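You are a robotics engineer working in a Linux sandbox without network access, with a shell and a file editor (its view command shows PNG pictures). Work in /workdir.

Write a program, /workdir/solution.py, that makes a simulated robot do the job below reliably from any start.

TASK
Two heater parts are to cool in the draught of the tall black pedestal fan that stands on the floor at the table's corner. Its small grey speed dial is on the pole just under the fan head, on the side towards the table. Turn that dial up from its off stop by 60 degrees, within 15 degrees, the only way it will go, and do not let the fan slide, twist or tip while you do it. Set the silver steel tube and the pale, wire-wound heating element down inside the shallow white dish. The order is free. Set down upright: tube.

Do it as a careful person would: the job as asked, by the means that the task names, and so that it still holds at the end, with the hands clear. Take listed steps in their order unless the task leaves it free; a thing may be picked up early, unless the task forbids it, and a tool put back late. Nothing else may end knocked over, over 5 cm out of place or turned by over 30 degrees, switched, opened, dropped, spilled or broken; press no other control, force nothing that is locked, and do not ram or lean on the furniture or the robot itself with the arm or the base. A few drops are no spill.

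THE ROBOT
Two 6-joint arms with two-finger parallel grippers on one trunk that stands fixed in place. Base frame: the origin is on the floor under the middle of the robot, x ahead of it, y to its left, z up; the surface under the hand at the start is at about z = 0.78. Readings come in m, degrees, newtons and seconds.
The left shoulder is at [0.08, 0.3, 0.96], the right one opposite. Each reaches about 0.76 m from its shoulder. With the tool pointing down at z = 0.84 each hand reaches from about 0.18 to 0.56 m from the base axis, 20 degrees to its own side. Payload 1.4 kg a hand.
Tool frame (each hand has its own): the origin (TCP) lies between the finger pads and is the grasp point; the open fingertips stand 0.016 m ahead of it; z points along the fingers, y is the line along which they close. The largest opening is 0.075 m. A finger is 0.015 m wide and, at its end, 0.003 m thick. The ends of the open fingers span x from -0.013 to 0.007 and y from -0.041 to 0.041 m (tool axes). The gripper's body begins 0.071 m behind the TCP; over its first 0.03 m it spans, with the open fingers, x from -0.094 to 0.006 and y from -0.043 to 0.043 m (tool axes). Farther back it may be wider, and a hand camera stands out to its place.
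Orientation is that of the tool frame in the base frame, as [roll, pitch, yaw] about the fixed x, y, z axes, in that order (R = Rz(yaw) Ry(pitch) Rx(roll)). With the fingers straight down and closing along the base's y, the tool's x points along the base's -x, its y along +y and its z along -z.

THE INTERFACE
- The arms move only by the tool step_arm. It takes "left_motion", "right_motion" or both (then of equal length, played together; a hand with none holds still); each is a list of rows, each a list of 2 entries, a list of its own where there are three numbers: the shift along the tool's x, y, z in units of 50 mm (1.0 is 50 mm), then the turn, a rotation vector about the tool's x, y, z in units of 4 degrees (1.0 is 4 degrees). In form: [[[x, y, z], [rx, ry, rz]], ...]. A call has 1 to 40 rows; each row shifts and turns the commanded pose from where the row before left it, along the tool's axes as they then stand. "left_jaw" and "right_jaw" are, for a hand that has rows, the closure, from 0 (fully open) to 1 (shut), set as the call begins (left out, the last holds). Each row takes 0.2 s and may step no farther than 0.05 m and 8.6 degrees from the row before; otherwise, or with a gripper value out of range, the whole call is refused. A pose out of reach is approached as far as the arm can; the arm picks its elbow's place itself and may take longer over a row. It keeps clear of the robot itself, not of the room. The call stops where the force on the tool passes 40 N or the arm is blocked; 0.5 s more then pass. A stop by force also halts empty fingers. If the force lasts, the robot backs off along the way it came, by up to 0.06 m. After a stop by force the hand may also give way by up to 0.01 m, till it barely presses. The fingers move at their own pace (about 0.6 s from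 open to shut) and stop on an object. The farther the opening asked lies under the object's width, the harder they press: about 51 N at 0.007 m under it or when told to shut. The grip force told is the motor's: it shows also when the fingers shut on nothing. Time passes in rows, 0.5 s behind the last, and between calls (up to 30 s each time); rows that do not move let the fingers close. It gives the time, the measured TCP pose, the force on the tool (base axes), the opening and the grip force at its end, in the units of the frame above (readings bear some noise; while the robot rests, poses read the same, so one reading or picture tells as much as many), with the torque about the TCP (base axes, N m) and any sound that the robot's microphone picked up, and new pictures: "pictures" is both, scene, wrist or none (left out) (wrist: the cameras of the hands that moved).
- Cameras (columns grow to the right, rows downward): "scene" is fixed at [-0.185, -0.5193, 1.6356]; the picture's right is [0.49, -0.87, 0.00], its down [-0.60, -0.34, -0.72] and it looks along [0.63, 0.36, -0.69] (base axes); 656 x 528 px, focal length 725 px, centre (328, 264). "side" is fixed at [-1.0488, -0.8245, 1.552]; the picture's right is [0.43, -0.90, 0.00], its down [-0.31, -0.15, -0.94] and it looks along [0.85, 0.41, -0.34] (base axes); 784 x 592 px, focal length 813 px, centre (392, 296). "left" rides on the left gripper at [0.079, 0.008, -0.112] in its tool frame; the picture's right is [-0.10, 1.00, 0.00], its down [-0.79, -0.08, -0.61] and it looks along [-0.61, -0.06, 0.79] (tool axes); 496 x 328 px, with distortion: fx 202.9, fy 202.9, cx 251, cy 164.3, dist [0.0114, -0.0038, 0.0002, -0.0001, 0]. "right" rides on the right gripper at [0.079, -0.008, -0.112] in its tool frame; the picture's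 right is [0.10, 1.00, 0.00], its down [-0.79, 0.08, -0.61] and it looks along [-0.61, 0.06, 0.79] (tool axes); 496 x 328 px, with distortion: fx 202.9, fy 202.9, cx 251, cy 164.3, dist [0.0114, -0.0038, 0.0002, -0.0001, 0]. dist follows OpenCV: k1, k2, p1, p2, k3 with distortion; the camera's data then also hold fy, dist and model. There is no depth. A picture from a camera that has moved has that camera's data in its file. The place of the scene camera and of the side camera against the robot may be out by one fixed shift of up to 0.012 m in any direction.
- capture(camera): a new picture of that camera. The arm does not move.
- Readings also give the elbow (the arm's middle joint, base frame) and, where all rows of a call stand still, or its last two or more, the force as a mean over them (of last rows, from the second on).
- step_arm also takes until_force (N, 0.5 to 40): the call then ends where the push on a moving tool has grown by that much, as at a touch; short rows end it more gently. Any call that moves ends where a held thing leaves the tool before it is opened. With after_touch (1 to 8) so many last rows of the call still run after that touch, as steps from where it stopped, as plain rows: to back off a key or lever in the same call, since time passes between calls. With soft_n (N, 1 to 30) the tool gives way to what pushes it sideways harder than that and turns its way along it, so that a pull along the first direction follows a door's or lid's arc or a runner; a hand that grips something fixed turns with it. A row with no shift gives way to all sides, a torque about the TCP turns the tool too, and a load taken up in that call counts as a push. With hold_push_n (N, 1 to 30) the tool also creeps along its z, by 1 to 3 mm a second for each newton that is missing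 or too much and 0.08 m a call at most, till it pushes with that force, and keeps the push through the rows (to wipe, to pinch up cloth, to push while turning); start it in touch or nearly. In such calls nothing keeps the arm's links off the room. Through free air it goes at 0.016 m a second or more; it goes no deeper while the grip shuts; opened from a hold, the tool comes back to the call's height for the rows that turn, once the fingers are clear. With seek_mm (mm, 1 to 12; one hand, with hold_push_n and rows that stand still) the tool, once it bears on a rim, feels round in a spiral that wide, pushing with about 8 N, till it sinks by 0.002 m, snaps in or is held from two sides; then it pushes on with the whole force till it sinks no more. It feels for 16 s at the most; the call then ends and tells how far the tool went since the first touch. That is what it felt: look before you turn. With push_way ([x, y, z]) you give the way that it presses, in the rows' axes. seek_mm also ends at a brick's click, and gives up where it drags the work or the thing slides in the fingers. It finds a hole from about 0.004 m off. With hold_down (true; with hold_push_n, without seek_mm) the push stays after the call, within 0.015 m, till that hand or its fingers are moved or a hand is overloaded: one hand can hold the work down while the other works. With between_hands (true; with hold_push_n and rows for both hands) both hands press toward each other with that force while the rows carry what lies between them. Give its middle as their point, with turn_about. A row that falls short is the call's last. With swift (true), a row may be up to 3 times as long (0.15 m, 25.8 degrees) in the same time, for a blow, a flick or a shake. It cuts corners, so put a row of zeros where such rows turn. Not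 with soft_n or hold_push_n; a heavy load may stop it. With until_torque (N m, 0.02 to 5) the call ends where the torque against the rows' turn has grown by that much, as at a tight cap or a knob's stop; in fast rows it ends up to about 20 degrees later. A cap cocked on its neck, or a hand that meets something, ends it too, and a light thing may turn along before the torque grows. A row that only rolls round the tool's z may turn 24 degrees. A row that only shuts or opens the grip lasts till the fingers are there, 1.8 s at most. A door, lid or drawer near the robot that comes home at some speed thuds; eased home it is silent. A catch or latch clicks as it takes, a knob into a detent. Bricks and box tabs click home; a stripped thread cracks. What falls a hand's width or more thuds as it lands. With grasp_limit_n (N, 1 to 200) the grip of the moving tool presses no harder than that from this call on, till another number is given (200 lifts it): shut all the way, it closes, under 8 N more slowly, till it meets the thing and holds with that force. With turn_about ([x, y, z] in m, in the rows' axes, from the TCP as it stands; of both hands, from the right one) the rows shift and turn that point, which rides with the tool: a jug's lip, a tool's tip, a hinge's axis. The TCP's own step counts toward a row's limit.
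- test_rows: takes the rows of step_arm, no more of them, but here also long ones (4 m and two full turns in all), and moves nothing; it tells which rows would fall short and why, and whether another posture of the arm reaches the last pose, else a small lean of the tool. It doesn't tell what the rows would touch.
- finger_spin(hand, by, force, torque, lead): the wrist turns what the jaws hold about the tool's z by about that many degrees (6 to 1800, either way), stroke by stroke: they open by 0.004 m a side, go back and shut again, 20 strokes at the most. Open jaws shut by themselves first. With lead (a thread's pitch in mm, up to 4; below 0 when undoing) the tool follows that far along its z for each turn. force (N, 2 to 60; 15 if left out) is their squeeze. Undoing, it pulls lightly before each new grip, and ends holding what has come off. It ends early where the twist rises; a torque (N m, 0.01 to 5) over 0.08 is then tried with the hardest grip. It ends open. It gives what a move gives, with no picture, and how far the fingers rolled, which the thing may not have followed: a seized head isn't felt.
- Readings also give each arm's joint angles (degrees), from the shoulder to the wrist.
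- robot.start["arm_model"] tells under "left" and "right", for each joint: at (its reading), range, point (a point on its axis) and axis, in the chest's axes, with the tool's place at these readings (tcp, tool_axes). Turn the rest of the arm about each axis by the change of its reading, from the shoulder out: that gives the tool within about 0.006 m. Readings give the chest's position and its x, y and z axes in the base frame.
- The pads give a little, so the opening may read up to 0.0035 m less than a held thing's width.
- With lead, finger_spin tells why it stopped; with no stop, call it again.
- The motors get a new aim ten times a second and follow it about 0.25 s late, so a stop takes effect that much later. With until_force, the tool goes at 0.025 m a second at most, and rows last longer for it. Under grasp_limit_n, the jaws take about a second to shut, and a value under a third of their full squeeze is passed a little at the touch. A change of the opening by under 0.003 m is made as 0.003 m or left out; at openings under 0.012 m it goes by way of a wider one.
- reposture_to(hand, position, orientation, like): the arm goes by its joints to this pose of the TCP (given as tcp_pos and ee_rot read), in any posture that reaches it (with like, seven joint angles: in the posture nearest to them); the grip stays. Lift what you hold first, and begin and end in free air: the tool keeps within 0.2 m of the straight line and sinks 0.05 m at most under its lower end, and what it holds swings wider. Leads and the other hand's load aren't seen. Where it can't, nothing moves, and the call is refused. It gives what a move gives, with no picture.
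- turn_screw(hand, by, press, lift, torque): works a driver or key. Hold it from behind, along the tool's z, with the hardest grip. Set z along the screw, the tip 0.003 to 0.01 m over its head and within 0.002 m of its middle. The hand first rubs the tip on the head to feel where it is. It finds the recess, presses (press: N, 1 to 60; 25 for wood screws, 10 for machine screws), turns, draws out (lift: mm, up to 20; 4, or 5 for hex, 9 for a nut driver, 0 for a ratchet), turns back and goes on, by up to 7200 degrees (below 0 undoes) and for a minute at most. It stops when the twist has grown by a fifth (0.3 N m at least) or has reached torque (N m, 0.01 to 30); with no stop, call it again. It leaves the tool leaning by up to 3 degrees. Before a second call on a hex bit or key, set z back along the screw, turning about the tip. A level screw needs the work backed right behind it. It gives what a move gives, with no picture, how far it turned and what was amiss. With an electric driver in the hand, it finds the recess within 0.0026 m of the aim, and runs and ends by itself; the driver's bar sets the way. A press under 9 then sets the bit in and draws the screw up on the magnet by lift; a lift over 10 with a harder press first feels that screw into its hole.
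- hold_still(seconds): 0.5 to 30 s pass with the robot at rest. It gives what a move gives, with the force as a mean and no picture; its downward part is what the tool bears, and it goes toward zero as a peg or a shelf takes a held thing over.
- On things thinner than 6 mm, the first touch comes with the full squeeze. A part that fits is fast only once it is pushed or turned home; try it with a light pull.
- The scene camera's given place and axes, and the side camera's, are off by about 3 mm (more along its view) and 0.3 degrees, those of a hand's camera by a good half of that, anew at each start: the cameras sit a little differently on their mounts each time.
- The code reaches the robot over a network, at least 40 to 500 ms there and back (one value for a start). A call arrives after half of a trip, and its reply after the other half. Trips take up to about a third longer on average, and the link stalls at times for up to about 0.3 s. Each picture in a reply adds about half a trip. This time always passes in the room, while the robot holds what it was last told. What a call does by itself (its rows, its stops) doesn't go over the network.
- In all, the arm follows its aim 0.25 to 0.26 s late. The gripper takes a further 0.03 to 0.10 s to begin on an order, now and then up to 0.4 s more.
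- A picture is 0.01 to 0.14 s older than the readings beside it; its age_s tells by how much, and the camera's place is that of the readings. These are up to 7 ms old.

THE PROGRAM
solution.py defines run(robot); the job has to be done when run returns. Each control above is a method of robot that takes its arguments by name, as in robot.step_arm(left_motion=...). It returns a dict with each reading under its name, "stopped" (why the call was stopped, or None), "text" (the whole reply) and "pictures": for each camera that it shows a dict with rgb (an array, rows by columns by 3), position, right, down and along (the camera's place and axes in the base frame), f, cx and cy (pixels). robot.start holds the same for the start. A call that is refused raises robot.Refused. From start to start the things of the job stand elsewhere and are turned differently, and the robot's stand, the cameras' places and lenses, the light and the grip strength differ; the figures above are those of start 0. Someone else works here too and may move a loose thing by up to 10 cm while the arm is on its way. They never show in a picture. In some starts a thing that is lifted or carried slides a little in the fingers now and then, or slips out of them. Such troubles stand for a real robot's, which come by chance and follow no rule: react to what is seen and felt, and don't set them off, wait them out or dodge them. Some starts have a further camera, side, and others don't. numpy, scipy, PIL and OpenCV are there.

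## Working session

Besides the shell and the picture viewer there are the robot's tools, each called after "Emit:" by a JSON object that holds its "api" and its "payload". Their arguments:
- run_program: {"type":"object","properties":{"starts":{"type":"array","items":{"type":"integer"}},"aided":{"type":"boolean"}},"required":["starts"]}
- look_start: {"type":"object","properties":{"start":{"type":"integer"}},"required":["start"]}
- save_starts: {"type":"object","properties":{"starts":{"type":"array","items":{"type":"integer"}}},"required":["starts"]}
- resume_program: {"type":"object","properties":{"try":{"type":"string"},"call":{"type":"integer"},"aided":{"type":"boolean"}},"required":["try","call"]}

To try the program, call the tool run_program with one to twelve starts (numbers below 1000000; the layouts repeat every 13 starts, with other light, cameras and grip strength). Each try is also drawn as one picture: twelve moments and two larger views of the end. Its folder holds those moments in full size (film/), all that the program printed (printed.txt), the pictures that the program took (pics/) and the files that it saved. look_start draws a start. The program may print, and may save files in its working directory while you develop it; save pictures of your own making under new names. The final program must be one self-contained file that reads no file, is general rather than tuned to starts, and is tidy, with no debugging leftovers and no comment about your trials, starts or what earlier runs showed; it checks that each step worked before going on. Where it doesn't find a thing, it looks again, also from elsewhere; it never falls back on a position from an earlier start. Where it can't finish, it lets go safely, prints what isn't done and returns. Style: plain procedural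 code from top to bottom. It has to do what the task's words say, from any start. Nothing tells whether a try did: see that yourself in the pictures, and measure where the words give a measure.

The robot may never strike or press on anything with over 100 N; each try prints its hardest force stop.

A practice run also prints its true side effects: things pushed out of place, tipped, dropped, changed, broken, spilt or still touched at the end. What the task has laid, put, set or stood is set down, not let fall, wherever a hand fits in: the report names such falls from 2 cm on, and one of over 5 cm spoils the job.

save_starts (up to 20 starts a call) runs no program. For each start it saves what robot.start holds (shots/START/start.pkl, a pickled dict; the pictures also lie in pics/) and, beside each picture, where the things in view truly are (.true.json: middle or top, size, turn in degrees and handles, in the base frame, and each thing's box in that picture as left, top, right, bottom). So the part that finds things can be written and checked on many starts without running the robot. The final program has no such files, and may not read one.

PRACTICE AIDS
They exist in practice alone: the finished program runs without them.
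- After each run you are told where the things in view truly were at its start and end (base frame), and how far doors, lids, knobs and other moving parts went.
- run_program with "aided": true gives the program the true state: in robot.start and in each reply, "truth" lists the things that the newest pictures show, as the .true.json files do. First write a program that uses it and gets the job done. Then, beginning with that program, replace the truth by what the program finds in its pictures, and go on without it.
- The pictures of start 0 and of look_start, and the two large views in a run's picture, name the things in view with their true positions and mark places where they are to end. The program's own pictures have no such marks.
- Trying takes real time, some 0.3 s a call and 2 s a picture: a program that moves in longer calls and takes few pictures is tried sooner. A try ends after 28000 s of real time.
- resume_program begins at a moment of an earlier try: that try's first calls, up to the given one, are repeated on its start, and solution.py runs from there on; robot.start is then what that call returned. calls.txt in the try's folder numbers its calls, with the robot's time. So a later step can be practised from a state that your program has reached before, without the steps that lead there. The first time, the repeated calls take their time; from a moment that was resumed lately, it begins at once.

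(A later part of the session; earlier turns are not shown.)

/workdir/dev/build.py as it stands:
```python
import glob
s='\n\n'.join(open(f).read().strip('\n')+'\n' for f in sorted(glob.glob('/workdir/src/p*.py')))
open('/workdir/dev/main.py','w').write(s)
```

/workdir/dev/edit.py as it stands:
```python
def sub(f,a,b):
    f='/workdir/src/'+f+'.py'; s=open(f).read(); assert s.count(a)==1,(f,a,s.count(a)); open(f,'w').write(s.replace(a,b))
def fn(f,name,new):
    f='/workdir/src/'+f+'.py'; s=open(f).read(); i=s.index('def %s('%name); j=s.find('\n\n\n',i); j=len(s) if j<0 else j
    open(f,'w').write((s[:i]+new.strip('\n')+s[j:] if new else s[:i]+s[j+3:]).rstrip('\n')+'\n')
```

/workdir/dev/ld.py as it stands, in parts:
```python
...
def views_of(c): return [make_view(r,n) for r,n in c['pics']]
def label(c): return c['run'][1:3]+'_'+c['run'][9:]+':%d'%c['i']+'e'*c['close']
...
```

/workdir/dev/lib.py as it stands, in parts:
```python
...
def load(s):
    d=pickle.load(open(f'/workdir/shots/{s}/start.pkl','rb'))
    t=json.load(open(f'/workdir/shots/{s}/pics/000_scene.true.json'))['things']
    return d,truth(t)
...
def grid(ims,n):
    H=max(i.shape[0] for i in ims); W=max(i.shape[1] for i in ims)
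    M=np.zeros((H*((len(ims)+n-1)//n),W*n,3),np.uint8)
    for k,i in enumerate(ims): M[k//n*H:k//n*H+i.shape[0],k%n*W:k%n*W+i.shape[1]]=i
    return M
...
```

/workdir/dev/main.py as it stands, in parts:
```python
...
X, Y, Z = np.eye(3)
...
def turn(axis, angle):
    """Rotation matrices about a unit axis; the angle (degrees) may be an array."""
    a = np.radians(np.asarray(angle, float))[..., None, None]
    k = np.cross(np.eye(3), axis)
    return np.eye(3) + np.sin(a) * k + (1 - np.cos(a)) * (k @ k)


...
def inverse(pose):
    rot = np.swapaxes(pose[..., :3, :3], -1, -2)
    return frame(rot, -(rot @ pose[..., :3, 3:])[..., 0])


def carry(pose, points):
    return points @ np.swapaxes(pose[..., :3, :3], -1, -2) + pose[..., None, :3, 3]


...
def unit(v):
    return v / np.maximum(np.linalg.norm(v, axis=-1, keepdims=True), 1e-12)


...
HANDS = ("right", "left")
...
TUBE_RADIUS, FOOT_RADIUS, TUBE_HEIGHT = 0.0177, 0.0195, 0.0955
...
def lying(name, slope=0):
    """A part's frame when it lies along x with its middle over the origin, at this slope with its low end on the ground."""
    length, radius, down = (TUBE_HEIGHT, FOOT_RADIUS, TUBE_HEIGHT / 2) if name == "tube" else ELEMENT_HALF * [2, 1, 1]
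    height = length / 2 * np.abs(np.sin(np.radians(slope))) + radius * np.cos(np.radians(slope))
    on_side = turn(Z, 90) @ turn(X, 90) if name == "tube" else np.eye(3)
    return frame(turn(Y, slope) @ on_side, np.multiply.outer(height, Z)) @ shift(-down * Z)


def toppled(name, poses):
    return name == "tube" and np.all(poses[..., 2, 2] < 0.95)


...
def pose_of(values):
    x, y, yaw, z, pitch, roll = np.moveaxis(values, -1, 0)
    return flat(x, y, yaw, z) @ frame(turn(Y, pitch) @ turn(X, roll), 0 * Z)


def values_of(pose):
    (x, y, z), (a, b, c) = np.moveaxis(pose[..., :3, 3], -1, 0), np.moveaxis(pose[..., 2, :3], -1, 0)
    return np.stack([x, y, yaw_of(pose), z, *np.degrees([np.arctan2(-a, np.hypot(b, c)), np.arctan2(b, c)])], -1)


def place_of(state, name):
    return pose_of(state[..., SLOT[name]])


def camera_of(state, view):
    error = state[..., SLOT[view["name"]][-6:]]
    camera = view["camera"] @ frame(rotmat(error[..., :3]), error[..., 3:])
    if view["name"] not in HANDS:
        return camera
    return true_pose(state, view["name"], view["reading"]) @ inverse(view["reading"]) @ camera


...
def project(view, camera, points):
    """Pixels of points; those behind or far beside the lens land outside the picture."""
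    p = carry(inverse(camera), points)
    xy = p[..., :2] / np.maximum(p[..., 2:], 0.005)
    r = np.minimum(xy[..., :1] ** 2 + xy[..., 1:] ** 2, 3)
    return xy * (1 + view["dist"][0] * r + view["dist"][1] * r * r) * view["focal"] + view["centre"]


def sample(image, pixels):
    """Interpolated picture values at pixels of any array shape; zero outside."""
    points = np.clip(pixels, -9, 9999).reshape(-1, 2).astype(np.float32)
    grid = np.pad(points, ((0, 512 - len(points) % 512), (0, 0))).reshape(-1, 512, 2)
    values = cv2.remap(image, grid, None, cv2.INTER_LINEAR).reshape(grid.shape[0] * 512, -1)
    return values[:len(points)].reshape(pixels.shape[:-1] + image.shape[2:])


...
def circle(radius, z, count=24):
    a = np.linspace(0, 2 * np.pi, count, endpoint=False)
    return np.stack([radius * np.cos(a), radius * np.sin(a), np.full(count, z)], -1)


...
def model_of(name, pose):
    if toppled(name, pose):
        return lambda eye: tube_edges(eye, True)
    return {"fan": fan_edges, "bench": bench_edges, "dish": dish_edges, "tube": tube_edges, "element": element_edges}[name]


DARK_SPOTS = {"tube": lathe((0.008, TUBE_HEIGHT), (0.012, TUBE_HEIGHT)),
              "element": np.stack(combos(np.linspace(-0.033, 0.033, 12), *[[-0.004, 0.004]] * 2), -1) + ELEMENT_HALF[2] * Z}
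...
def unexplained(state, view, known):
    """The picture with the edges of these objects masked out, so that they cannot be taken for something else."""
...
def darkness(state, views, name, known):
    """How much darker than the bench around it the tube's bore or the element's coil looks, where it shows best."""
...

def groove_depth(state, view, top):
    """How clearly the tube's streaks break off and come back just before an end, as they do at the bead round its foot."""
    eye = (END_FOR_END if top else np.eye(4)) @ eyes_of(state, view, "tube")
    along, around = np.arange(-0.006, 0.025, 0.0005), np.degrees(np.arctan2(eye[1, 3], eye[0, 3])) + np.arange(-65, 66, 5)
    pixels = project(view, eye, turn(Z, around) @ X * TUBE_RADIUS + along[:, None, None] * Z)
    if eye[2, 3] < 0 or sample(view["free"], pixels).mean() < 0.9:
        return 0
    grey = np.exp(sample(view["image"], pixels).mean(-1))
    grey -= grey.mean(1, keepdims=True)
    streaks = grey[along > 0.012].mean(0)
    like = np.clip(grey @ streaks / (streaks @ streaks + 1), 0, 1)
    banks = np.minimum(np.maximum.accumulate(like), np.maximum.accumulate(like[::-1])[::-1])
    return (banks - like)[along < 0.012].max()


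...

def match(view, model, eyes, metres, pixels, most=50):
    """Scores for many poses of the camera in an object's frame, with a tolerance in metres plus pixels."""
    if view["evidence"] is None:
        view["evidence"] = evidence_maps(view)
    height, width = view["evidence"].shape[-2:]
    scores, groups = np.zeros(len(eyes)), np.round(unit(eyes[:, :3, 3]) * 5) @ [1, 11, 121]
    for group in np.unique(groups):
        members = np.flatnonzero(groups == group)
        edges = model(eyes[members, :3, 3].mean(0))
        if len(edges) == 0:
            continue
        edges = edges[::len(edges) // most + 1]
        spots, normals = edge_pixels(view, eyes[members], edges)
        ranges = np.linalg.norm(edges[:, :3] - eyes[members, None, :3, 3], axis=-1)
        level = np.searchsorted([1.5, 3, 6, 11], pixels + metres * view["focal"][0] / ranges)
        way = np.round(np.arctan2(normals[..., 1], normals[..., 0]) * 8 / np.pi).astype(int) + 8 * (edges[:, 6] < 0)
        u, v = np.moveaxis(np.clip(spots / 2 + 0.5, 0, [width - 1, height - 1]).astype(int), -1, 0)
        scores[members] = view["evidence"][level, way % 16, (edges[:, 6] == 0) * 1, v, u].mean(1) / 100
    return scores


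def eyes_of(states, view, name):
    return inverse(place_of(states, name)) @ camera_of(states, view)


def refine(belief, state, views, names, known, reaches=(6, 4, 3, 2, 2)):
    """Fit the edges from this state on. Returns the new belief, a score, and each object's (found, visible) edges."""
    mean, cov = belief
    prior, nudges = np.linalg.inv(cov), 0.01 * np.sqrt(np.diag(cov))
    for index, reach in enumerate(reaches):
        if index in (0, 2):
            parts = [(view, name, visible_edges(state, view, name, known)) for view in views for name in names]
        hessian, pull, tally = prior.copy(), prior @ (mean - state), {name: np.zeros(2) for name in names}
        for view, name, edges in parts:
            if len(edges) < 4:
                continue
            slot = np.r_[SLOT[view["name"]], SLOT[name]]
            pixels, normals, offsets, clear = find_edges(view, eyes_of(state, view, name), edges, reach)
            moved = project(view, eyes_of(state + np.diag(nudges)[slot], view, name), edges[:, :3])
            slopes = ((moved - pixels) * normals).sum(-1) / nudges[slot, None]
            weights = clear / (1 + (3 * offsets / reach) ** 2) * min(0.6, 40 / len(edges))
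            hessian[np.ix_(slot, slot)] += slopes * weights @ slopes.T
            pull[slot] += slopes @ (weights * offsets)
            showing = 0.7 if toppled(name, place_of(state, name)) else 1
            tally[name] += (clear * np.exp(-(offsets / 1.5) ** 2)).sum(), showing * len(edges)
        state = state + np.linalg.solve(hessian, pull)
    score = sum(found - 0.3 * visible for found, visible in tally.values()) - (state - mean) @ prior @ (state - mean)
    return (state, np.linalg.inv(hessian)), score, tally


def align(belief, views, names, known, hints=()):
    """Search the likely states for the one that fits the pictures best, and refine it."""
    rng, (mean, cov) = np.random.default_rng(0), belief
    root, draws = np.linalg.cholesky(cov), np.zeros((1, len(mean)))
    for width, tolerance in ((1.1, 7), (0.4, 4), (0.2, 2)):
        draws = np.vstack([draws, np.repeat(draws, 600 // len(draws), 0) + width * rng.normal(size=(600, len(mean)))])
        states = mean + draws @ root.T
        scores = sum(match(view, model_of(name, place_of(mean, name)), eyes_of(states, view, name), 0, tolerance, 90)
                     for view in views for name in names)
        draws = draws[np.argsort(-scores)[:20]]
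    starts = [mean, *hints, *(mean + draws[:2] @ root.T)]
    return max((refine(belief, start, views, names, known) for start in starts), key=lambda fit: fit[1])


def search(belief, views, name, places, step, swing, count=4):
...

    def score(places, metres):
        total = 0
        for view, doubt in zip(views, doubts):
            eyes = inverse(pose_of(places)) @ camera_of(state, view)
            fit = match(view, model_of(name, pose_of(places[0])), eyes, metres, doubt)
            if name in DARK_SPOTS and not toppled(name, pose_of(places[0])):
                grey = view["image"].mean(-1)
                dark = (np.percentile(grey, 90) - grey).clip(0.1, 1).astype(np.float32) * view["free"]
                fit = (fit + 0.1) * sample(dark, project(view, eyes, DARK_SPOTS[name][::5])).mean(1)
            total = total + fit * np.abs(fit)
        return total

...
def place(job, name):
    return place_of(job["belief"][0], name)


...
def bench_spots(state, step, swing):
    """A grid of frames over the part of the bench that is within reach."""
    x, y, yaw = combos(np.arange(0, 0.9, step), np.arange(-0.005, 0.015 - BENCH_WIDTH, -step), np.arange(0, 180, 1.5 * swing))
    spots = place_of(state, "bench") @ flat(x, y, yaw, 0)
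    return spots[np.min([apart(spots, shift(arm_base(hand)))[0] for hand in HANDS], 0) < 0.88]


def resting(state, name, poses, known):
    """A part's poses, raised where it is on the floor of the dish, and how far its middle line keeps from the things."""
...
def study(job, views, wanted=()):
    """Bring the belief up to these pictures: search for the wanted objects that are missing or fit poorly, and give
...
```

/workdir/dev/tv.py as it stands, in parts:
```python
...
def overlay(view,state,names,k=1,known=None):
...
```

View /workdir/v/a.png

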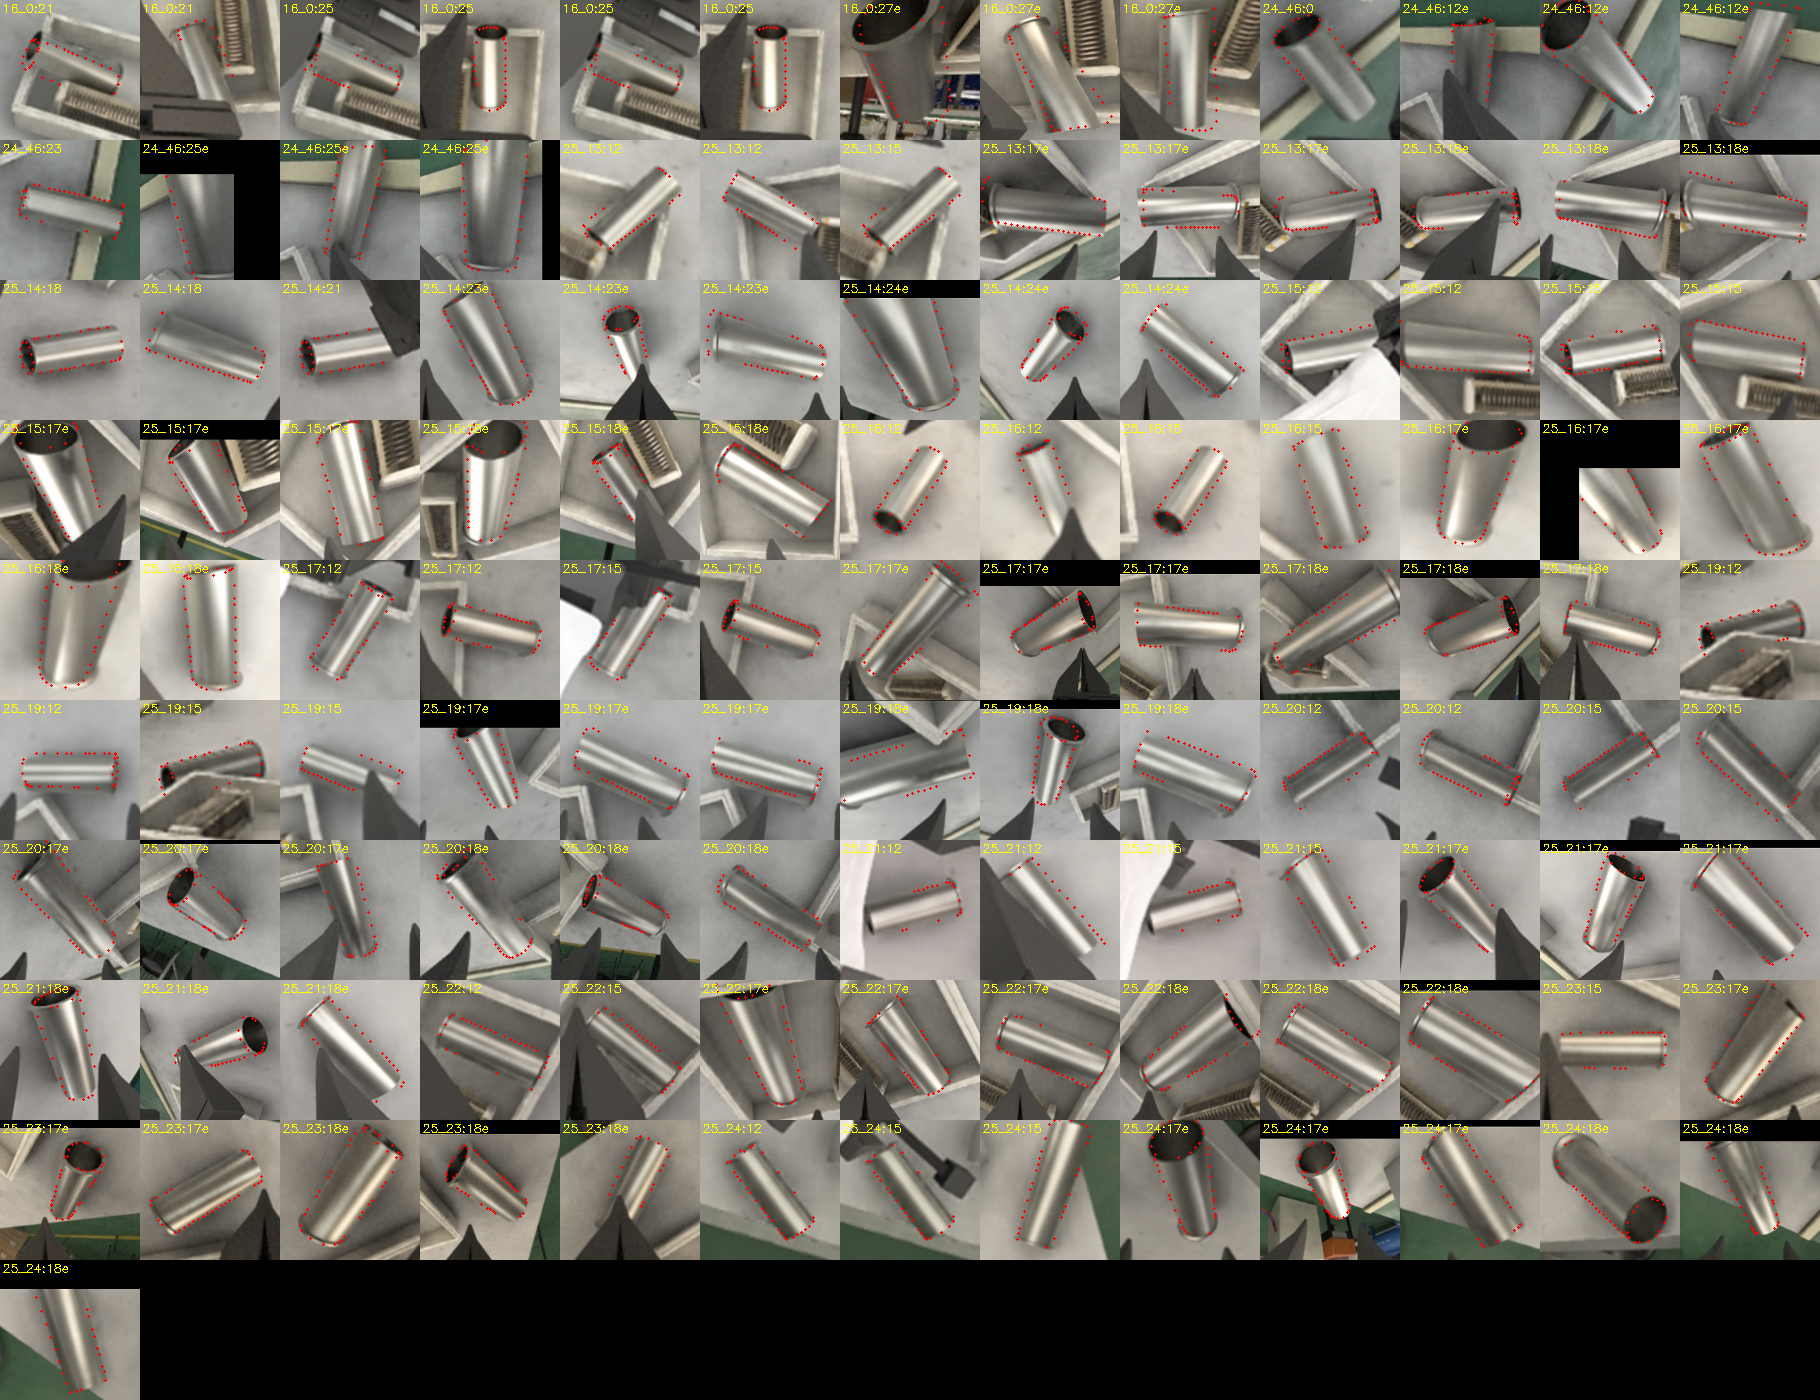

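```bash
cd /workdir/dev; cat > le.py <<'E'
from ld import *
import multiprocessing as mp
cv2.setNumThreads(1)
C=pickle.load(open('lying.pkl','rb'))
def off(P,Q):
    m=TUBE_HEIGHT/2*Z[None]
    return np.linalg.norm(carry(P,m)[...,0,:]-carry(Q,m)[0],axis=-1)*1000,np.degrees(np.arccos(np.clip(np.abs(P[...,:3,2]@Q[:3,2]),0,1)))
def one(j):
    c=C[j]; job=dict(c['job']); cands=[]; al=main.align
    def spy(belief,views,names,known,hints=()):
        f=al(belief,views,names,known,hints)
        if names==['tube']: cands.append(f)
        return f
    main.align=spy; t=time.time()
    try: study(job,views_of(c),['tube'])
    finally: main.align=al
    d,a=off(place(job,'tube'),c['P']) if 'tube' in job['known'] else (None,None)
    good=any(x<15 and y<14 for x,y in [off(place_of(f[0][0],'tube'),c['P']) for f in cands])
    return j,d,a,good,time.time()-t
if __name__=='__main__':
    sel=[j for j,c in enumerate(C) if len(sys.argv)<2 or any(label(c).startswith(a) for a in sys.argv[1:])]
    with mp.Pool(2) as p: R=p.map(one,sel,1)
    rows={}; n={}
    for j,d,a,good,t in R:
        c=C[j]; kind='-' if d is None else 'ok' if d<(8 if c['close'] else 15) and a<(8 if c['close'] else 14) else 'near' if d<30 and a<30 else 'FALSE'
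        n[c['close'],kind]=n.get((c['close'],kind),0)+1
        rows.setdefault(c['run'],[]).append(label(c).split(':')[1]+':'+('-' if d is None else '%d'%d if kind=='ok' else '%s%d/%d'%(kind[0].upper(),d,a))+'*'*(good and kind!='ok'))
    for r,l in rows.items(): print(r,' '.join(l))
    print(sorted(n.items()),'time',np.mean([r[-1] for r in R]).round(1))
E
export OMP_NUM_THREADS=1 OPENBLAS_NUM_THREADS=1; python le.py > /tmp/le0.txt 2>&1; cat /tmp/le0.txt
```

```text
Still running in the background as job /tmp/bash_jobs.1000/aa71d79dc2e2 (pid 9270).
```

```bash
cat /tmp/le0.txt
```

```text
014_start10 0:1 2e:2 6:1 12:1 14e:1 15:1 21:2 23e:0
015_start10 0:1 2e:2 9e:1
016_start0 21:F61/39 23e:F174/73 25:F43/11 27e:3
016_start12 7:-* 10e:N12/1* 25:F52/60* 41:2 49e:3 57:2 75:1 79e:2
016_start5 19:- 22e:-* 27:N24/2 38:- 42e:-* 49:- 60:F36/1 62e:F90/63*
016_start8 13:6 15e:6 22e:3
024_start46 0:F180/88 2e:-* 3:F68/89 5e:F90/89 9:4 11e:5 12e:-* 15e:- 16:N25/6 18e:6 20e:F129/55 23:F62/89 25e:6
025_start13 12:F255/38* 13:F24/59 14:F259/38 15:F209/40 16:F23/59 17e:N7/8* 18e:N6/8*
025_start14 18:2 19:2 20:2 21:2 22:2 23e:4 24e:2
025_start15 12:5 13:N16/1* 14:N19/1* 15:5 16:F45/62* 17e:- 18e:4
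025_start16 12:0 13:1 14:2 15:1 16:1 17e:1 18e:2
025_start17 12:2 13:3 14:F267/30 15:4 16:3 17e:3 18e:5
025_start19 12:4 13:4 14:1 15:4 16:4 17e:2 18e:4
025_start20 12:6 13:9 14:N15/12* 15:2 16:4 17e:N6/12* 18e:4
025_start21 12:4 13:4 14:4 15:4 16:3 17e:1 18e:2
025_start22 12:F229/5 13:F30/0 14:N29/0 15:N29/0 16:N21/0 17e:0 18e:N29/0*
025_start23 12:- 13:10 14:9 15:2 16:N19/1 17e:0 18e:2
025_start24 12:0 13:0 14:0 15:0 16:0 17e:1 18e:1
[((False, '-'), 5), ((False, 'FALSE'), 16), ((False, 'near'), 9), ((False, 'ok'), 49), ((True, '-'), 6), ((True, 'FALSE'), 4), ((True, 'near'), 5), ((True, 'ok'), 30)] time 9.6
```

```bash
cd /workdir/dev; cat > ls1.py <<'E'
from le import *
def cues(view,eyes):
    eye=eyes[:,:3,3]
    around=np.degrees(np.arctan2(eye[:,1],eye[:,0]))[:,None]+np.array([-62,-40,-22,-7,7,22,40,62])
    ring=TUBE_RADIUS*np.stack([np.cos(np.radians(around)),np.sin(np.radians(around)),0*around],-1)
    along=np.array([-0.016,0.01,0.035,0.06,0.085,TUBE_HEIGHT+.016])
    pts=(ring[:,None]+along[:,None,None]*Z).reshape(len(eye),-1,3)
    grey=view['image'].min(-1); px=project(view,eyes,pts)
    g=sample(grey,px).reshape(len(eye),6,8); f=sample(view['free'],px).reshape(len(eye),6,8)
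    left=np.minimum.accumulate(g,-1); right=np.minimum.accumulate(g[...,::-1],-1)[...,::-1]
    ridge=(g-np.maximum(left,right)).max(-1); ok=f.min(-1)>.99
    top=eye[:,2]>TUBE_HEIGHT/2
    disc=np.vstack([circle(.009,0,5),[[0,0,0]]])+top[:,None,None]*TUBE_HEIGHT*Z
    cos=unit(eye-top[:,None]*TUBE_HEIGHT*Z)[:,2]*np.where(top,1,-1)
    px=project(view,eyes,disc); hi=view['image'].max(-1)
    dark=np.percentile(hi,90)-sample(hi,px); fb=sample(view['free'],px)>.99
    return ridge,ok,dark,fb,cos,g
if __name__=='__main__':
  for c in C[::3]:
    o=label(c).ljust(10)
    for v in views_of(c):
        r,ok,dark,fb,cos,g=cues(v,(inverse(c['P'])@camera_of(c['state'],v))[None])
        if not ok.any(): continue
        o+=' | '+v['name'][0]+' '+' '.join('%2d'%(x*100) if k else ' .' for x,k in zip(r[0],ok[0]))
        if cos[0]>.15 and fb.any(): o+=' b%.1f(%.1f)'%(np.median(dark[fb]),cos[0])
    print(o)
E
python ls1.py
```

```text
14_10:0    | r  . 87 69 60 51  1
14_10:12   | r  2 96 77 64 55  1
14_10:21   | s  0  .  .  .  .  . b1.6(0.2) | r  0 90  .  .  .  . b1.3(0.2)
15_10:2e   | r  3 107 86 68 57  2 | r  . 93 69 54 52  3 b2.0(0.4) | r  2 81 78 58 63  1 | r  5 90 74 69 66  1
16_0:23e   | r  .  . 68 45 21  0 | r 57 82 12 17 83 13 b1.9(0.5) | r  . 46 48 52 46  1 | r 55 17 12 25 42  0 b2.3(0.3)
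16_12:7    | s  .  .  .  . 81  0 | r 55 86  .  .  .  . b1.8(0.2)
16_12:41   | s 64 98 98 87 93  0 b2.2(0.5) | r 23  .  .  . 110  0
16_12:75   | r 52 97 104 120 106  0
16_5:22e   | r  .  . 67 88 25 67 | r  .  . 27 18  4  2 b0.4(0.6) | r 29 27 25 29 38  . | r 37 11 31 32 30  . b1.2(0.2)
16_5:42e   | r 36 15 27 28 23  . b1.1(0.2)
16_5:62e   | r 45 18 19 17 14  9 b0.4(0.6) | r 13 26 73 90  .  . b1.9(0.5) | r  . 29 17 24 36  0 b0.1(0.4)
16_8:22e   | r 23  5 44 59  .  . b1.5(0.5) | r  2 50 59 59 68  . b1.6(0.4) | r  . 61 72 55 17  0 | r  2 65 68 76 54  0
24_46:3    | r 10 72 51  2  0  0
24_46:11e  | r  .  .  1  3 13  2 | r  .  . 80 60 33  . b1.6(0.5) | r  . 82 79 58 10  1 | r  6 94 68 72 12  0
24_46:16   | s  4 78 66 67 73  . | r  3 81 69 56 53  1
24_46:23   | s  6 75 68 71 72  0
25_13:13   | s  0 63 60 46 12  2 b0.8(0.2) | r  3 65 67  .  . 32
25_13:16   | s  0 64 57 45  9  3 b0.9(0.2) | r  0 73 80 78 63 45 b1.3(0.2)
25_14:18   | s  0 71 76 72 76  2 b1.5(0.3) | r  1 46 25 50 56  0
25_14:21   | s  0 75 78 74  .  . b1.5(0.3) | r  0 28 40  .  .  .
25_14:24e  | r  1 26 49 79  .  . | r  0 53 63 71 72  1 b1.5(0.5) | r  0 68 65 57 65  3 | r  0 55 67 67 66  .
25_15:14   | r  4  . 48 46 38  2
25_15:17e  | r  .  . 54 60 64  0 b1.7(0.5) | r  . 101 66 46 39 45 b1.2(0.2) | r  . 84 79 67 55  . | r  2 30  .  .  .  .
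25_16:13   | s  0 36 45 63 60  2 b1.7(0.5) | r  1 44 36 39 52  2 b1.2(0.2)
25_16:16   | s  0 37 46 63 61  . b1.6(0.5) | r  0 42 64 68 58  0
25_17:12   | s  . 66 78 71 80  0 b0.6(0.2) | r  0 77 89 81 78  0 b1.9(0.3)
25_17:15   | s  .  .  . 78 79  0 b0.8(0.2) | r  0 89 89 86 68  2 b1.7(0.3)
25_17:18e  | r  . 57 58 59 77  . | r 11 68 65 28 10  4 b2.1(0.3) | r  8  . 86 90 81  0 | r  0 78 81 84 78  1
25_19:14   | s  0 57 56 73 78 22 b1.3(0.4) | r  0  .  . 53 52  3
25_19:17e  | r  .  . 67 70 65  2 b2.3(0.4) | r  0 58 45 31 44  5 | r  0 41 42 49 51  1
25_20:13   | s 38 66 65 61 60  1 | r 15 57 50 63 76  . b1.3(0.3)
25_20:16   | s  .  . 68 61 62  2 | r 30  . 65 46 58  2
25_21:12   | s  .  .  . 64 62  0
25_21:15   | s  .  .  . 72 64  1 | r  1 76 73 77 71  2
25_21:18e  | r  .  . 70 68 84  0 b1.7(0.3) | r 33 67 49  .  .  . b1.9(0.5) | r  .  .  .  . 67  1 | r  0 81 71 67 64  2
25_22:14   | r  2 70 71 79 97  3
25_22:17e  | r 10 56 59 64 71  . b0.2(0.4) | r  3 90 89 95 104  0 | r  1 71 64 66 81  3 | r  0 67 64 86 88  1
25_23:13   | r  .  . 60 64 54  4
25_23:16   | r  2 81 79 60  .  0
25_24:12   | s  0 79 89 87 82  4 | r  0 70  .  .  .  . b0.9(0.2)
25_24:15   | s  . 76 84 85  .  4 | r  0 77 75 74 70  .
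25_24:18e  | r  2 19  8 17 33 43 b1.3(0.7) | r  .  . 15 65 74  7 | r  .  . 76 93 61  2 | r  .  . 74 59 65  0
```

```bash
cd /workdir/dev; cat > ls2.py <<'E'
from le import *
def cues(view,eyes):
    eye=eyes[:,:3,3]
    ring=turn(Z,np.degrees(np.arctan2(eye[:,1],eye[:,0]))[:,None]+[-62,-40,-22,-7,7,22,40,62])@X*TUBE_RADIUS
    along=np.r_[-0.014,np.linspace(0.008,TUBE_HEIGHT-0.008,6),TUBE_HEIGHT+0.014]
    px=project(view,eyes,(ring[:,None]+along[:,None,None]*Z).reshape(len(eye),-1,3)).reshape(-1,8,8,2)
    g=sample(view['image'].min(-1),px)
    ridge=g-np.maximum(np.minimum.accumulate(g,-1),np.minimum.accumulate(g[...,::-1],-1)[...,::-1])
    ok=sample(view['free'],px).min(-1)>.99
    ridge*=ok[...,None]
    link=np.minimum(ridge[:,1:],ridge[:,:-1]).max(-1); lok=ok[:,1:]&ok[:,:-1]
    end=(eye[:,2:]>TUBE_HEIGHT/2)*TUBE_HEIGHT*Z
    cos=np.abs(unit(eye-end)[:,2])*(np.abs(eye[:,2]-TUBE_HEIGHT/2)>TUBE_HEIGHT/2)
    px=project(view,eyes,circle(.008,0,5)+end[:,None]); hi=view['image'].max(-1)
    dark=((np.percentile(hi,90)-sample(hi,px)-.8).clip(-.3,.6)/.6*(sample(view['free'],px)>.99)).mean(1)*np.clip(cos/.4,0,1)
    return link,lok,dark
def sheen(view,eyes,sat=.6,endw=1.5,base=.2,bore=.4):
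    link,lok,dark=cues(view,eyes); s=np.tanh(link/sat)
    return ((s[:,1:-1]-base*lok[:,1:-1]).sum(1)-endw*(s[:,0]+s[:,-1]))/5+bore*dark
VAR={'edge':lambda e,s:e*abs(e),'sheen':lambda e,s:s,'sum':lambda e,s:s+e,'sum2':lambda e,s:s+2*e,'prod':lambda e,s:(e.clip(0)+.1)*s.clip(0),'sq':lambda e,s:(s+e)*abs(s+e)}
def one(j):
    c=C[j]; st=c['state']; cov=c['job']['belief'][1]; known=c['known']; t=time.time()
    views=[unexplained(st,v,[o for o in known if o!='fan']) for v in views_of(c)]
    spots=bench_spots(st,.012,10); name='tube'
    beside=spots[resting(st,name,spots@lying(name),known)[1]<0.02]
    leaning=(beside[:,None]@lying(name,np.r_[-62:-11:10,12:63:10])).reshape(-1,4,4); out={k:[] for k in VAR}
    for poses,most in ((spots@lying(name),1),(leaning,.024)):
        poses,room=resting(st,name,poses,known); poses=poses[(room>.01)&(room<most)]; places=values_of(poses)
        def both(places,m):
            E=[inverse(pose_of(places))@camera_of(st,v) for v in views]
            return np.array([match(v,model_of(name,pose_of(places[0])),e,m,1.5) for v,e in zip(views,E)]),np.array([sheen(v,e) for v,e in zip(views,E)])
        e,s=both(places,.0072)
        for k,f in VAR.items():
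            rng=np.random.default_rng(0); scores=f(e,s).sum(0); near=[]
            for _ in range(8):
                best=places[np.argmax(scores)]; scores[np.linalg.norm(places[:,:2]-best[:2],axis=1)<.0192]*=.35
                near.append(best+rng.uniform(-1,1,(150,6))*[.012,.012,10,0,0,0])
            near=np.array(near); sc=f(*both(near.reshape(-1,6),.0018)).sum(0).reshape(8,150)
            for n,x in zip(near,sc): out[k].append((x.max(),*off(pose_of(n[np.argmax(x)]),c['P'])))
    return j,{k:sorted(v)[::-1] for k,v in out.items()},time.time()-t
if __name__=='__main__':
    with mp.Pool(2) as p: R=p.map(one,range(0,len(C),int(sys.argv[1])),1)
    for k in VAR:
        rank=np.array([([i for i,(s,d,a) in enumerate(o[k]) if d<15 and a<16]+[99])[0] for j,o,t in R])
        print(k,len(R),[int((rank<n).sum()) for n in(1,2,4,16)],' '.join(label(C[j]) for (j,_,_),r in zip(R,rank) if r>=4))
    print(np.mean([r[2] for r in R]))
E
export OMP_NUM_THREADS=1 OPENBLAS_NUM_THREADS=1; time python ls2.py 2
```

```text
edge 62 [31, 37, 44, 52] 16_0:23e 16_0:27e 16_5:22e 16_5:38 16_5:49 24_46:3 24_46:16 24_46:20e 25_13:13 25_13:15 25_15:15 25_15:17e 25_21:16 25_22:13 25_22:15 25_22:17e 25_23:12 25_23:16
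sheen 62 [47, 49, 50, 55] 16_0:23e 16_5:38 16_5:49 16_5:62e 24_46:3 24_46:20e 25_13:13 25_13:15 25_19:14 25_21:12 25_21:16 25_23:12
sum 62 [51, 53, 55, 60] 16_0:23e 16_5:38 16_5:49 24_46:3 25_13:13 25_13:15 25_23:12
sum2 62 [51, 52, 54, 59] 16_0:23e 16_5:38 16_5:49 24_46:3 24_46:20e 25_13:13 25_13:15 25_22:15
prod 62 [47, 48, 51, 55] 16_0:23e 16_5:38 16_5:49 24_46:3 25_13:13 25_13:15 25_19:14 25_20:17e 25_21:16 25_22:15 25_23:12
sq 62 [46, 47, 51, 57] 16_0:23e 16_0:27e 16_5:38 16_5:49 25_13:13 25_13:15 25_19:14 25_20:17e 25_21:16 25_22:15 25_23:12
5.110783680792777
real	2m41.407s
user	4m50.531s
sys	0m9.176s
```

```bash
cd /workdir/dev; cp -r ../src ../src_024; cat > e6.py <<'E'
from edit import *
sub('p2','''def groove_depth(''','''def sheen(view, eyes):
    """For poses of the camera in a toppled tube's frame: how clearly a bright streak runs from end to end and no
    farther, and how dark the bore looks."""
    eye = eyes[:, :3, 3]
    ring = turn(Z, np.degrees(np.arctan2(eye[:, 1:2], eye[:, :1])) + [-62, -40, -22, -7, 7, 22, 40, 62]) @ X * TUBE_RADIUS
    along = np.r_[-0.014, np.linspace(0.008, TUBE_HEIGHT - 0.008, 6), TUBE_HEIGHT + 0.014]
    pixels = project(view, eyes[:, None], ring[:, None] + along[:, None, None] * Z)
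    grey, seen = sample(view["image"].min(-1), pixels), sample(view["free"], pixels).min(-1, keepdims=True) > 0.99
    ridge = seen * (grey - np.maximum(np.minimum.accumulate(grey, -1), np.minimum.accumulate(grey[..., ::-1], -1)[..., ::-1]))
    streak = np.tanh(np.minimum(ridge[:, 1:], ridge[:, :-1]).max(-1) / 0.6) - 0.2 * (seen[:, 1:] & seen[:, :-1])[..., 0] * [0, 1, 1, 1, 1, 1, 0]
    end = eye.clip(0, TUBE_HEIGHT * Z)
    pixels, light = project(view, eyes, circle(0.008, 0, 5) + end[:, None]), view["image"].max(-1)
    bore = (np.percentile(light, 90) - 0.8 - sample(light, pixels)).clip(-0.3, 0.6) * sample(view["free"], pixels)
    return streak @ [-0.3, 0.2, 0.2, 0.2, 0.2, 0.2, -0.3] + 1.7 * bore.mean(1) * np.abs(unit(eye - end)[:, 2]).clip(0, 0.4)


def groove_depth(''')
sub('p2','''def match(view, model, eyes, metres, pixels, most=50):
    """Scores for many poses of the camera in an object's frame, with a tolerance in metres plus pixels."""''','''def match(view, name, pose, eyes, metres, pixels, most=50):
    """Scores for many poses of the camera in the frame of an object that stands or lies like this, with a tolerance in
    metres plus pixels."""''')
sub('p2','edges = model(eyes[members','edges = model_of(name, pose)(eyes[members')
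sub('p2','''v, u].mean(1) / 100
    return scores''','''v, u].mean(1) / 100
    return scores + sheen(view, eyes) if toppled(name, pose) else scores''')
sub('p2','''match(view, model_of(name, place_of(mean, name)), eyes_of''','''match(view, name, place_of(mean, name), eyes_of''')
sub('p2','''    def score(places, metres):
        total = 0
        for view, doubt in zip(views, doubts):
            eyes = inverse(pose_of(places)) @ camera_of(state, view)
            fit = match(view, model_of(name, pose_of(places[0])), eyes, metres, doubt)
            if name in DARK_SPOTS and not toppled(name, pose_of(places[0])):''','''    def score(places, metres):
        poses, total = pose_of(places), 0
        for view, doubt in zip(views, doubts):
            eyes = inverse(poses) @ camera_of(state, view)
            fit = match(view, name, poses[0], eyes, metres, doubt)
            if name in DARK_SPOTS and not toppled(name, poses[0]):''')
sub('p2','''total = total + fit * np.abs(fit)''','''total = total + (fit if toppled(name, poses[0]) else fit * np.abs(fit))''')
sub('p2','''    return (state, np.linalg.inv(hessian)), score, tally''','''    if "tube" in names and toppled("tube", place_of(state, "tube")):
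        score += 40 * shine(state, views)
    return (state, np.linalg.inv(hessian)), score, tally''')
sub('p2','''def refine(''','''def shine(state, views):
    return sum(sheen(view, eyes_of(state[None], view, "tube"))[0] for view in views)


def refine(''')
E
python e6.py; python build.py
cat > lc.py <<'E'
from le import *
def one(j):
    c=C[j]; job=dict(c['job']); cands=[]; al=main.align
    def spy(belief,views,names,known,hints=()):
        f=al(belief,views,names,known,hints)
        if names==['tube']:
            st=f[0][0]; P=place_of(st,'tube'); g=place_of(belief[0],'tube')
            cands.append(dict(score=f[1],tally=f[2]['tube'],sheen=[sheen(v,eyes_of(st[None],v,'tube'))[0] for v in views],top=bool(toppled('tube',P)),off=off(P,c['P']),off0=off(g,c['P']),state=st,dark=darkness(st,views,'tube',known[:-1])))
        return f
    main.align=spy; t=time.time()
    try: study(job,views_of(c),['tube'])
    finally: main.align=al
    return j,off(place(job,'tube'),c['P']) if 'tube' in job['known'] else (None,None),cands,time.time()-t,job['belief'][0]
def report(R):
    rows={}; n={}
    for j,(d,a),cands,t,_ in R:
        good=any(x['off'][0]<15 and x['off'][1]<14 for x in cands)
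        c=C[j]; kind='-' if d is None else 'ok' if d<(8 if c['close'] else 15) and a<(8 if c['close'] else 14) else 'near' if d<30 and a<30 else 'FALSE'
        n[c['close'],kind]=n.get((c['close'],kind),0)+1
        rows.setdefault(c['run'],[]).append(label(c).split(':')[1]+':'+('-' if d is None else '%d'%d if kind=='ok' else '%s%d/%d'%(kind[0].upper(),d,a))+'*'*(good and kind!='ok'))
    for r,l in rows.items(): print(r,' '.join(l))
    print(sorted(n.items()),'time',np.mean([r[3] for r in R]).round(1))
if __name__=='__main__':
    sel=[j for j,c in enumerate(C) if len(sys.argv)<3 or any(label(c).startswith(a) for a in sys.argv[2:])]
    with mp.Pool(2) as p: R=p.map(one,sel,1)
    pickle.dump(R,open(sys.argv[1],'wb')); report(R)
E
export OMP_NUM_THREADS=1 OPENBLAS_NUM_THREADS=1; python lc.py /tmp/r1.pkl > /tmp/le1.txt 2>&1; cat /tmp/le1.txt
```

```text
Still running in the background as job /tmp/bash_jobs.1000/319cb40d355a (pid 9356).
```

```bash
cat /tmp/le1.txt; cd /workdir/dev; cat > lr.py <<'E'
from lc import *
R=pickle.load(open(sys.argv[1],'rb'))
for j,(d,a),cands,t,_ in R:
    c=C[j]
    if d is not None and d<(8 if c['close'] else 15) and a<(8 if c['close'] else 14): continue
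    cands=sorted(cands,key=lambda x:-x['score']); best=min(cands,key=lambda x:x['off'][0]+x['off'][1]); b0=min(cands,key=lambda x:x['off0'][0]+x['off0'][1])
    f=lambda x:'%s %3d %2d/%3d sh %s off %d/%d from %d/%d'%('T' if x['top'] else 'U',x['score'],*x['tally'],' '.join('%.1f'%s for s in x['sheen']),*x['off'],*x['off0'])
    print(label(c).ljust(10),'-' if d is None else int(d),'| top',f(cands[0]),'' if best is cands[0] else '| best '+f(best),'' if b0 is best or b0 is cands[0] else '| b0 '+f(b0))
E
python lr.py /tmp/r1.pkl
```

```text
014_start10 0:1 2e:2 6:1 12:1 14e:1 15:1 21:2 23e:1
015_start10 0:1 2e:2 9e:1
016_start0 21:- 23e:F405/53 25:F41/54 27e:3
016_start12 7:-* 10e:1 25:1 41:2 49e:3 57:2 75:1 79e:2
016_start5 19:6 22e:-* 27:12 38:- 42e:N9/1* 49:-* 60:4 62e:-*
016_start8 13:5 15e:1 22e:2
024_start46 0:F181/86 2e:-* 3:F70/84* 5e:-* 9:4 11e:-* 12e:-* 15e:-* 16:4 18e:-* 20e:-* 23:5 25e:-*
025_start13 12:4 13:4 14:7 15:F209/40 16:4 17e:7 18e:7
025_start14 18:2 19:2 20:2 21:2 22:2 23e:4 24e:2
025_start15 12:5 13:7 14:6 15:5 16:5 17e:N8/0* 18e:4
025_start16 12:1 13:1 14:1 15:1 16:1 17e:2 18e:2
025_start17 12:3 13:2 14:F22/31* 15:4 16:4 17e:3 18e:5
025_start19 12:4 13:4 14:1 15:5 16:3 17e:2 18e:3
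025_start20 12:2 13:3 14:N11/14* 15:3 16:7 17e:2 18e:3
025_start21 12:4 13:4 14:3 15:4 16:3 17e:1 18e:2
025_start22 12:-* 13:3 14:8 15:-* 16:1 17e:0 18e:3
025_start23 12:- 13:10 14:10 15:2 16:6 17e:2 18e:3
025_start24 12:0 13:0 14:0 15:0 16:0 17e:1 18e:0
[((False, '-'), 7), ((False, 'FALSE'), 5), ((False, 'near'), 1), ((False, 'ok'), 66), ((True, '-'), 10), ((True, 'FALSE'), 1), ((True, 'near'), 2), ((True, 'ok'), 32)] time 17.1
16_0:21    - | top U  11 33/ 70 sh -0.2 -0.0 off 40/66 from 38/66 | best T   9 20/ 33 sh 0.0 0.0 off 13/16 from 14/14 
16_0:23e   405 | top T  71 62/ 98 sh 0.0 0.3 0.3 0.4 off 406/53 from 404/54 | best T  32 62/110 sh 0.1 0.3 0.0 -0.0 off 67/38 from 62/39 
16_0:25    41 | top T  19 17/ 39 sh 0.0 0.4 off 97/10 from 96/11 | best T   9 26/ 40 sh -0.0 -0.0 off 37/55 from 36/53 
16_12:7    - | top T  31 22/ 28 sh 0.1 0.3 off 2/0 from 1/2 | best T  31 22/ 28 sh 0.1 0.3 off 2/0 from 4/0 
16_5:22e   - | top T  52 66/133 sh 0.3 -0.0 0.2 0.1 off 4/3 from 3/4 | best T  45 53/125 sh 0.4 -0.0 0.2 0.2 off 4/0 from 5/1 
16_5:38    - | top T  34 20/ 37 sh 0.6 0.0 off 36/36 from 35/33  
16_5:42e   9 | top T  16 25/ 39 sh 0.1 off 9/2 from 14/4 | best T   9 16/ 35 sh 0.1 off 6/1 from 7/0 
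16_5:49    - | top T  37  0/  0 sh 0.9 0.0 off 126/61 from 126/61 | best T   3 14/ 33 sh 0.3 -0.0 off 5/13 from 24/16 
16_5:62e   - | top T  40 52/109 sh 0.0 0.5 0.1 off 1/4 from 3/4 | best T  35 52/109 sh -0.0 0.5 0.1 off 1/4 from 9/1 | b0 T  35 43/107 sh 0.1 0.4 0.2 off 5/1 from 4/2
24_46:0    181 | top T  58 71/ 93 sh -0.0 0.4 off 181/85 from 181/83 | best T  11 15/ 47 sh 0.0 0.2 off 53/56 from 54/55 
24_46:2e   - | top T  46 51/110 sh 0.1 0.1 0.6 off 5/8 from 6/6  | b0 T  41 49/110 sh 0.1 0.1 0.6 off 5/8 from 4/6
24_46:3    70 | top T  22 49/ 79 sh 0.0 0.2 off 69/84 from 61/89 | best T  21 34/ 48 sh 0.0 0.1 off 4/6 from 5/6 | b0 T  22 35/ 49 sh 0.0 0.1 off 4/6 from 4/6
24_46:5e   - | top T  51 58/134 sh 0.4 0.1 0.1 0.4 off 5/6 from 6/9 | best T  48 55/134 sh 0.4 0.1 0.1 0.4 off 5/6 from 11/11 | b0 T  50 52/135 sh 0.4 0.1 0.1 0.3 off 7/6 from 9/6
24_46:11e  - | top T  90 75/159 sh 0.0 0.8 0.4 0.4 off 5/5 from 4/6 | best T  88 74/159 sh -0.1 0.9 0.4 0.4 off 4/5 from 5/6 
24_46:12e  - | top T  67 74/151 sh -0.1 0.6 0.1 0.4 off 6/6 from 6/7 | best T  61 64/149 sh -0.1 0.7 0.1 0.4 off 4/6 from 6/6 | b0 T  62 68/146 sh 0.0 0.7 0.1 0.4 off 5/6 from 5/5
24_46:15e  - | top T  75 58/138 sh 0.4 0.3 0.3 0.5 off 6/6 from 9/9  | b0 T  73 62/143 sh 0.5 0.1 0.3 0.5 off 7/6 from 7/6
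24_46:18e  - | top T  72 69/143 sh -0.1 0.9 0.1 0.3 off 5/6 from 7/6 | best T  69 66/144 sh -0.0 0.9 0.1 0.3 off 4/6 from 8/8 | b0 T  70 70/144 sh -0.1 0.9 0.1 0.3 off 5/5 from 7/6
24_46:20e  - | top T  19 20/ 58 sh 0.0 -0.0 0.5 off 65/61 from 66/59 | best T  12 20/ 32 sh 0.0 0.1 0.0 off 4/6 from 7/8 | b0 T   5 12/ 32 sh -0.0 0.1 0.0 off 4/7 from 5/8
24_46:25e  - | top T  41 56/139 sh 0.3 0.3 0.4 off 78/83 from 62/89 | best T  34 40/ 86 sh 0.0 0.1 0.4 off 6/6 from 6/6 | b0 T  34 41/ 86 sh 0.0 0.1 0.4 off 6/6 from 6/6
25_13:15   209 | top T  33 27/ 62 sh 0.7 -0.0 off 47/55 from 48/58 | best T  33 28/ 63 sh 0.7 -0.0 off 38/47 from 31/47 
25_15:17e  8 | top T 100 79/138 sh 0.8 0.2 0.6 -0.0 off 3/0 from 3/1  | b0 T  70 50/147 sh 0.5 0.9 0.2 -0.0 off 6/0 from 0/0
25_17:14   22 | top T  27 32/ 42 sh 0.0 0.2 off 22/31 from 24/32 | best T  20 22/ 31 sh -0.0 0.3 off 9/9 from 6/6 | b0 T  25 27/ 35 sh -0.0 0.3 off 12/11 from 4/6
25_20:14   11 | top T  38 33/ 46 sh 0.2 0.3 off 9/13 from 6/14 | best T  30 31/ 46 sh 0.1 0.2 off 6/10 from 9/13 | b0 T  35 32/ 45 sh 0.2 0.3 off 8/13 from 7/11
25_22:12   - | top T  34 23/ 39 sh 0.0 0.6 off 21/21 from 17/22 | best T  33 21/ 30 sh 0.0 0.5 off 3/0 from 5/2 | b0 T  33 18/ 31 sh 0.0 0.6 off 6/3 from 5/1
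25_22:15   - | top T  31 24/ 46 sh 0.1 0.4 off 34/61 from 34/62 | best T  24 23/ 33 sh 0.0 0.4 off 8/0 from 8/9 | b0 T  23 17/ 24 sh 0.0 0.4 off 6/3 from 6/9
25_23:12   - | top T  23 21/ 37 sh 0.1 0.2 off 96/26 from 95/24 | best T  22 19/ 35 sh 0.1 0.2 off 93/26 from 93/25 
```

```bash
cd /workdir/dev; cat > lv.py <<'E'
from lc import *
R=pickle.load(open(sys.argv[1],'rb')); ims=[]
for j,(d,a),cands,t,fin in R:
    c=C[j]
    if label(c) not in sys.argv[2:]: continue
    x=max(cands,key=lambda x:x['score']); st=x['state']
    for v in views_of(c):
        cam=camera_of(st,v); m=TUBE_HEIGHT/2*Z[None]; p=project(v,cam,carry(place_of(st,'tube'),m))[0]; q=project(v,cam,carry(c['P'],m))[0]
        if max(sample(v['free'],np.array([p,q])))<.5: continue
        kk=1.3 if v['name'] in HANDS else 2
        im=overlay(v,st,c['known']+['tube'],k=kk); cv2.drawMarker(im,(q*kk).round().astype(int).tolist(),(255,0,255),0,10); cv2.drawMarker(im,(p*kk).round().astype(int).tolist(),(255,255,0),1,10)
        ce=(p+q)/2*kk; im=cv2.warpAffine(im,np.array([[1,0,190-ce[0]],[0,1,150-ce[1]]]),(380,300)); cv2.putText(im,label(c),(5,20),0,.6,(0,255,255)); ims.append(im)
cv2.imwrite('/workdir/v/a.png',grid(ims,5))
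E
python lv.py /tmp/r1.pkl 24_46:0 16_0:25 16_0:21 25_13:15 16_5:38 25_17:14 25_22:15 24_46:3 25_23:12
```

```text
(no output)
```

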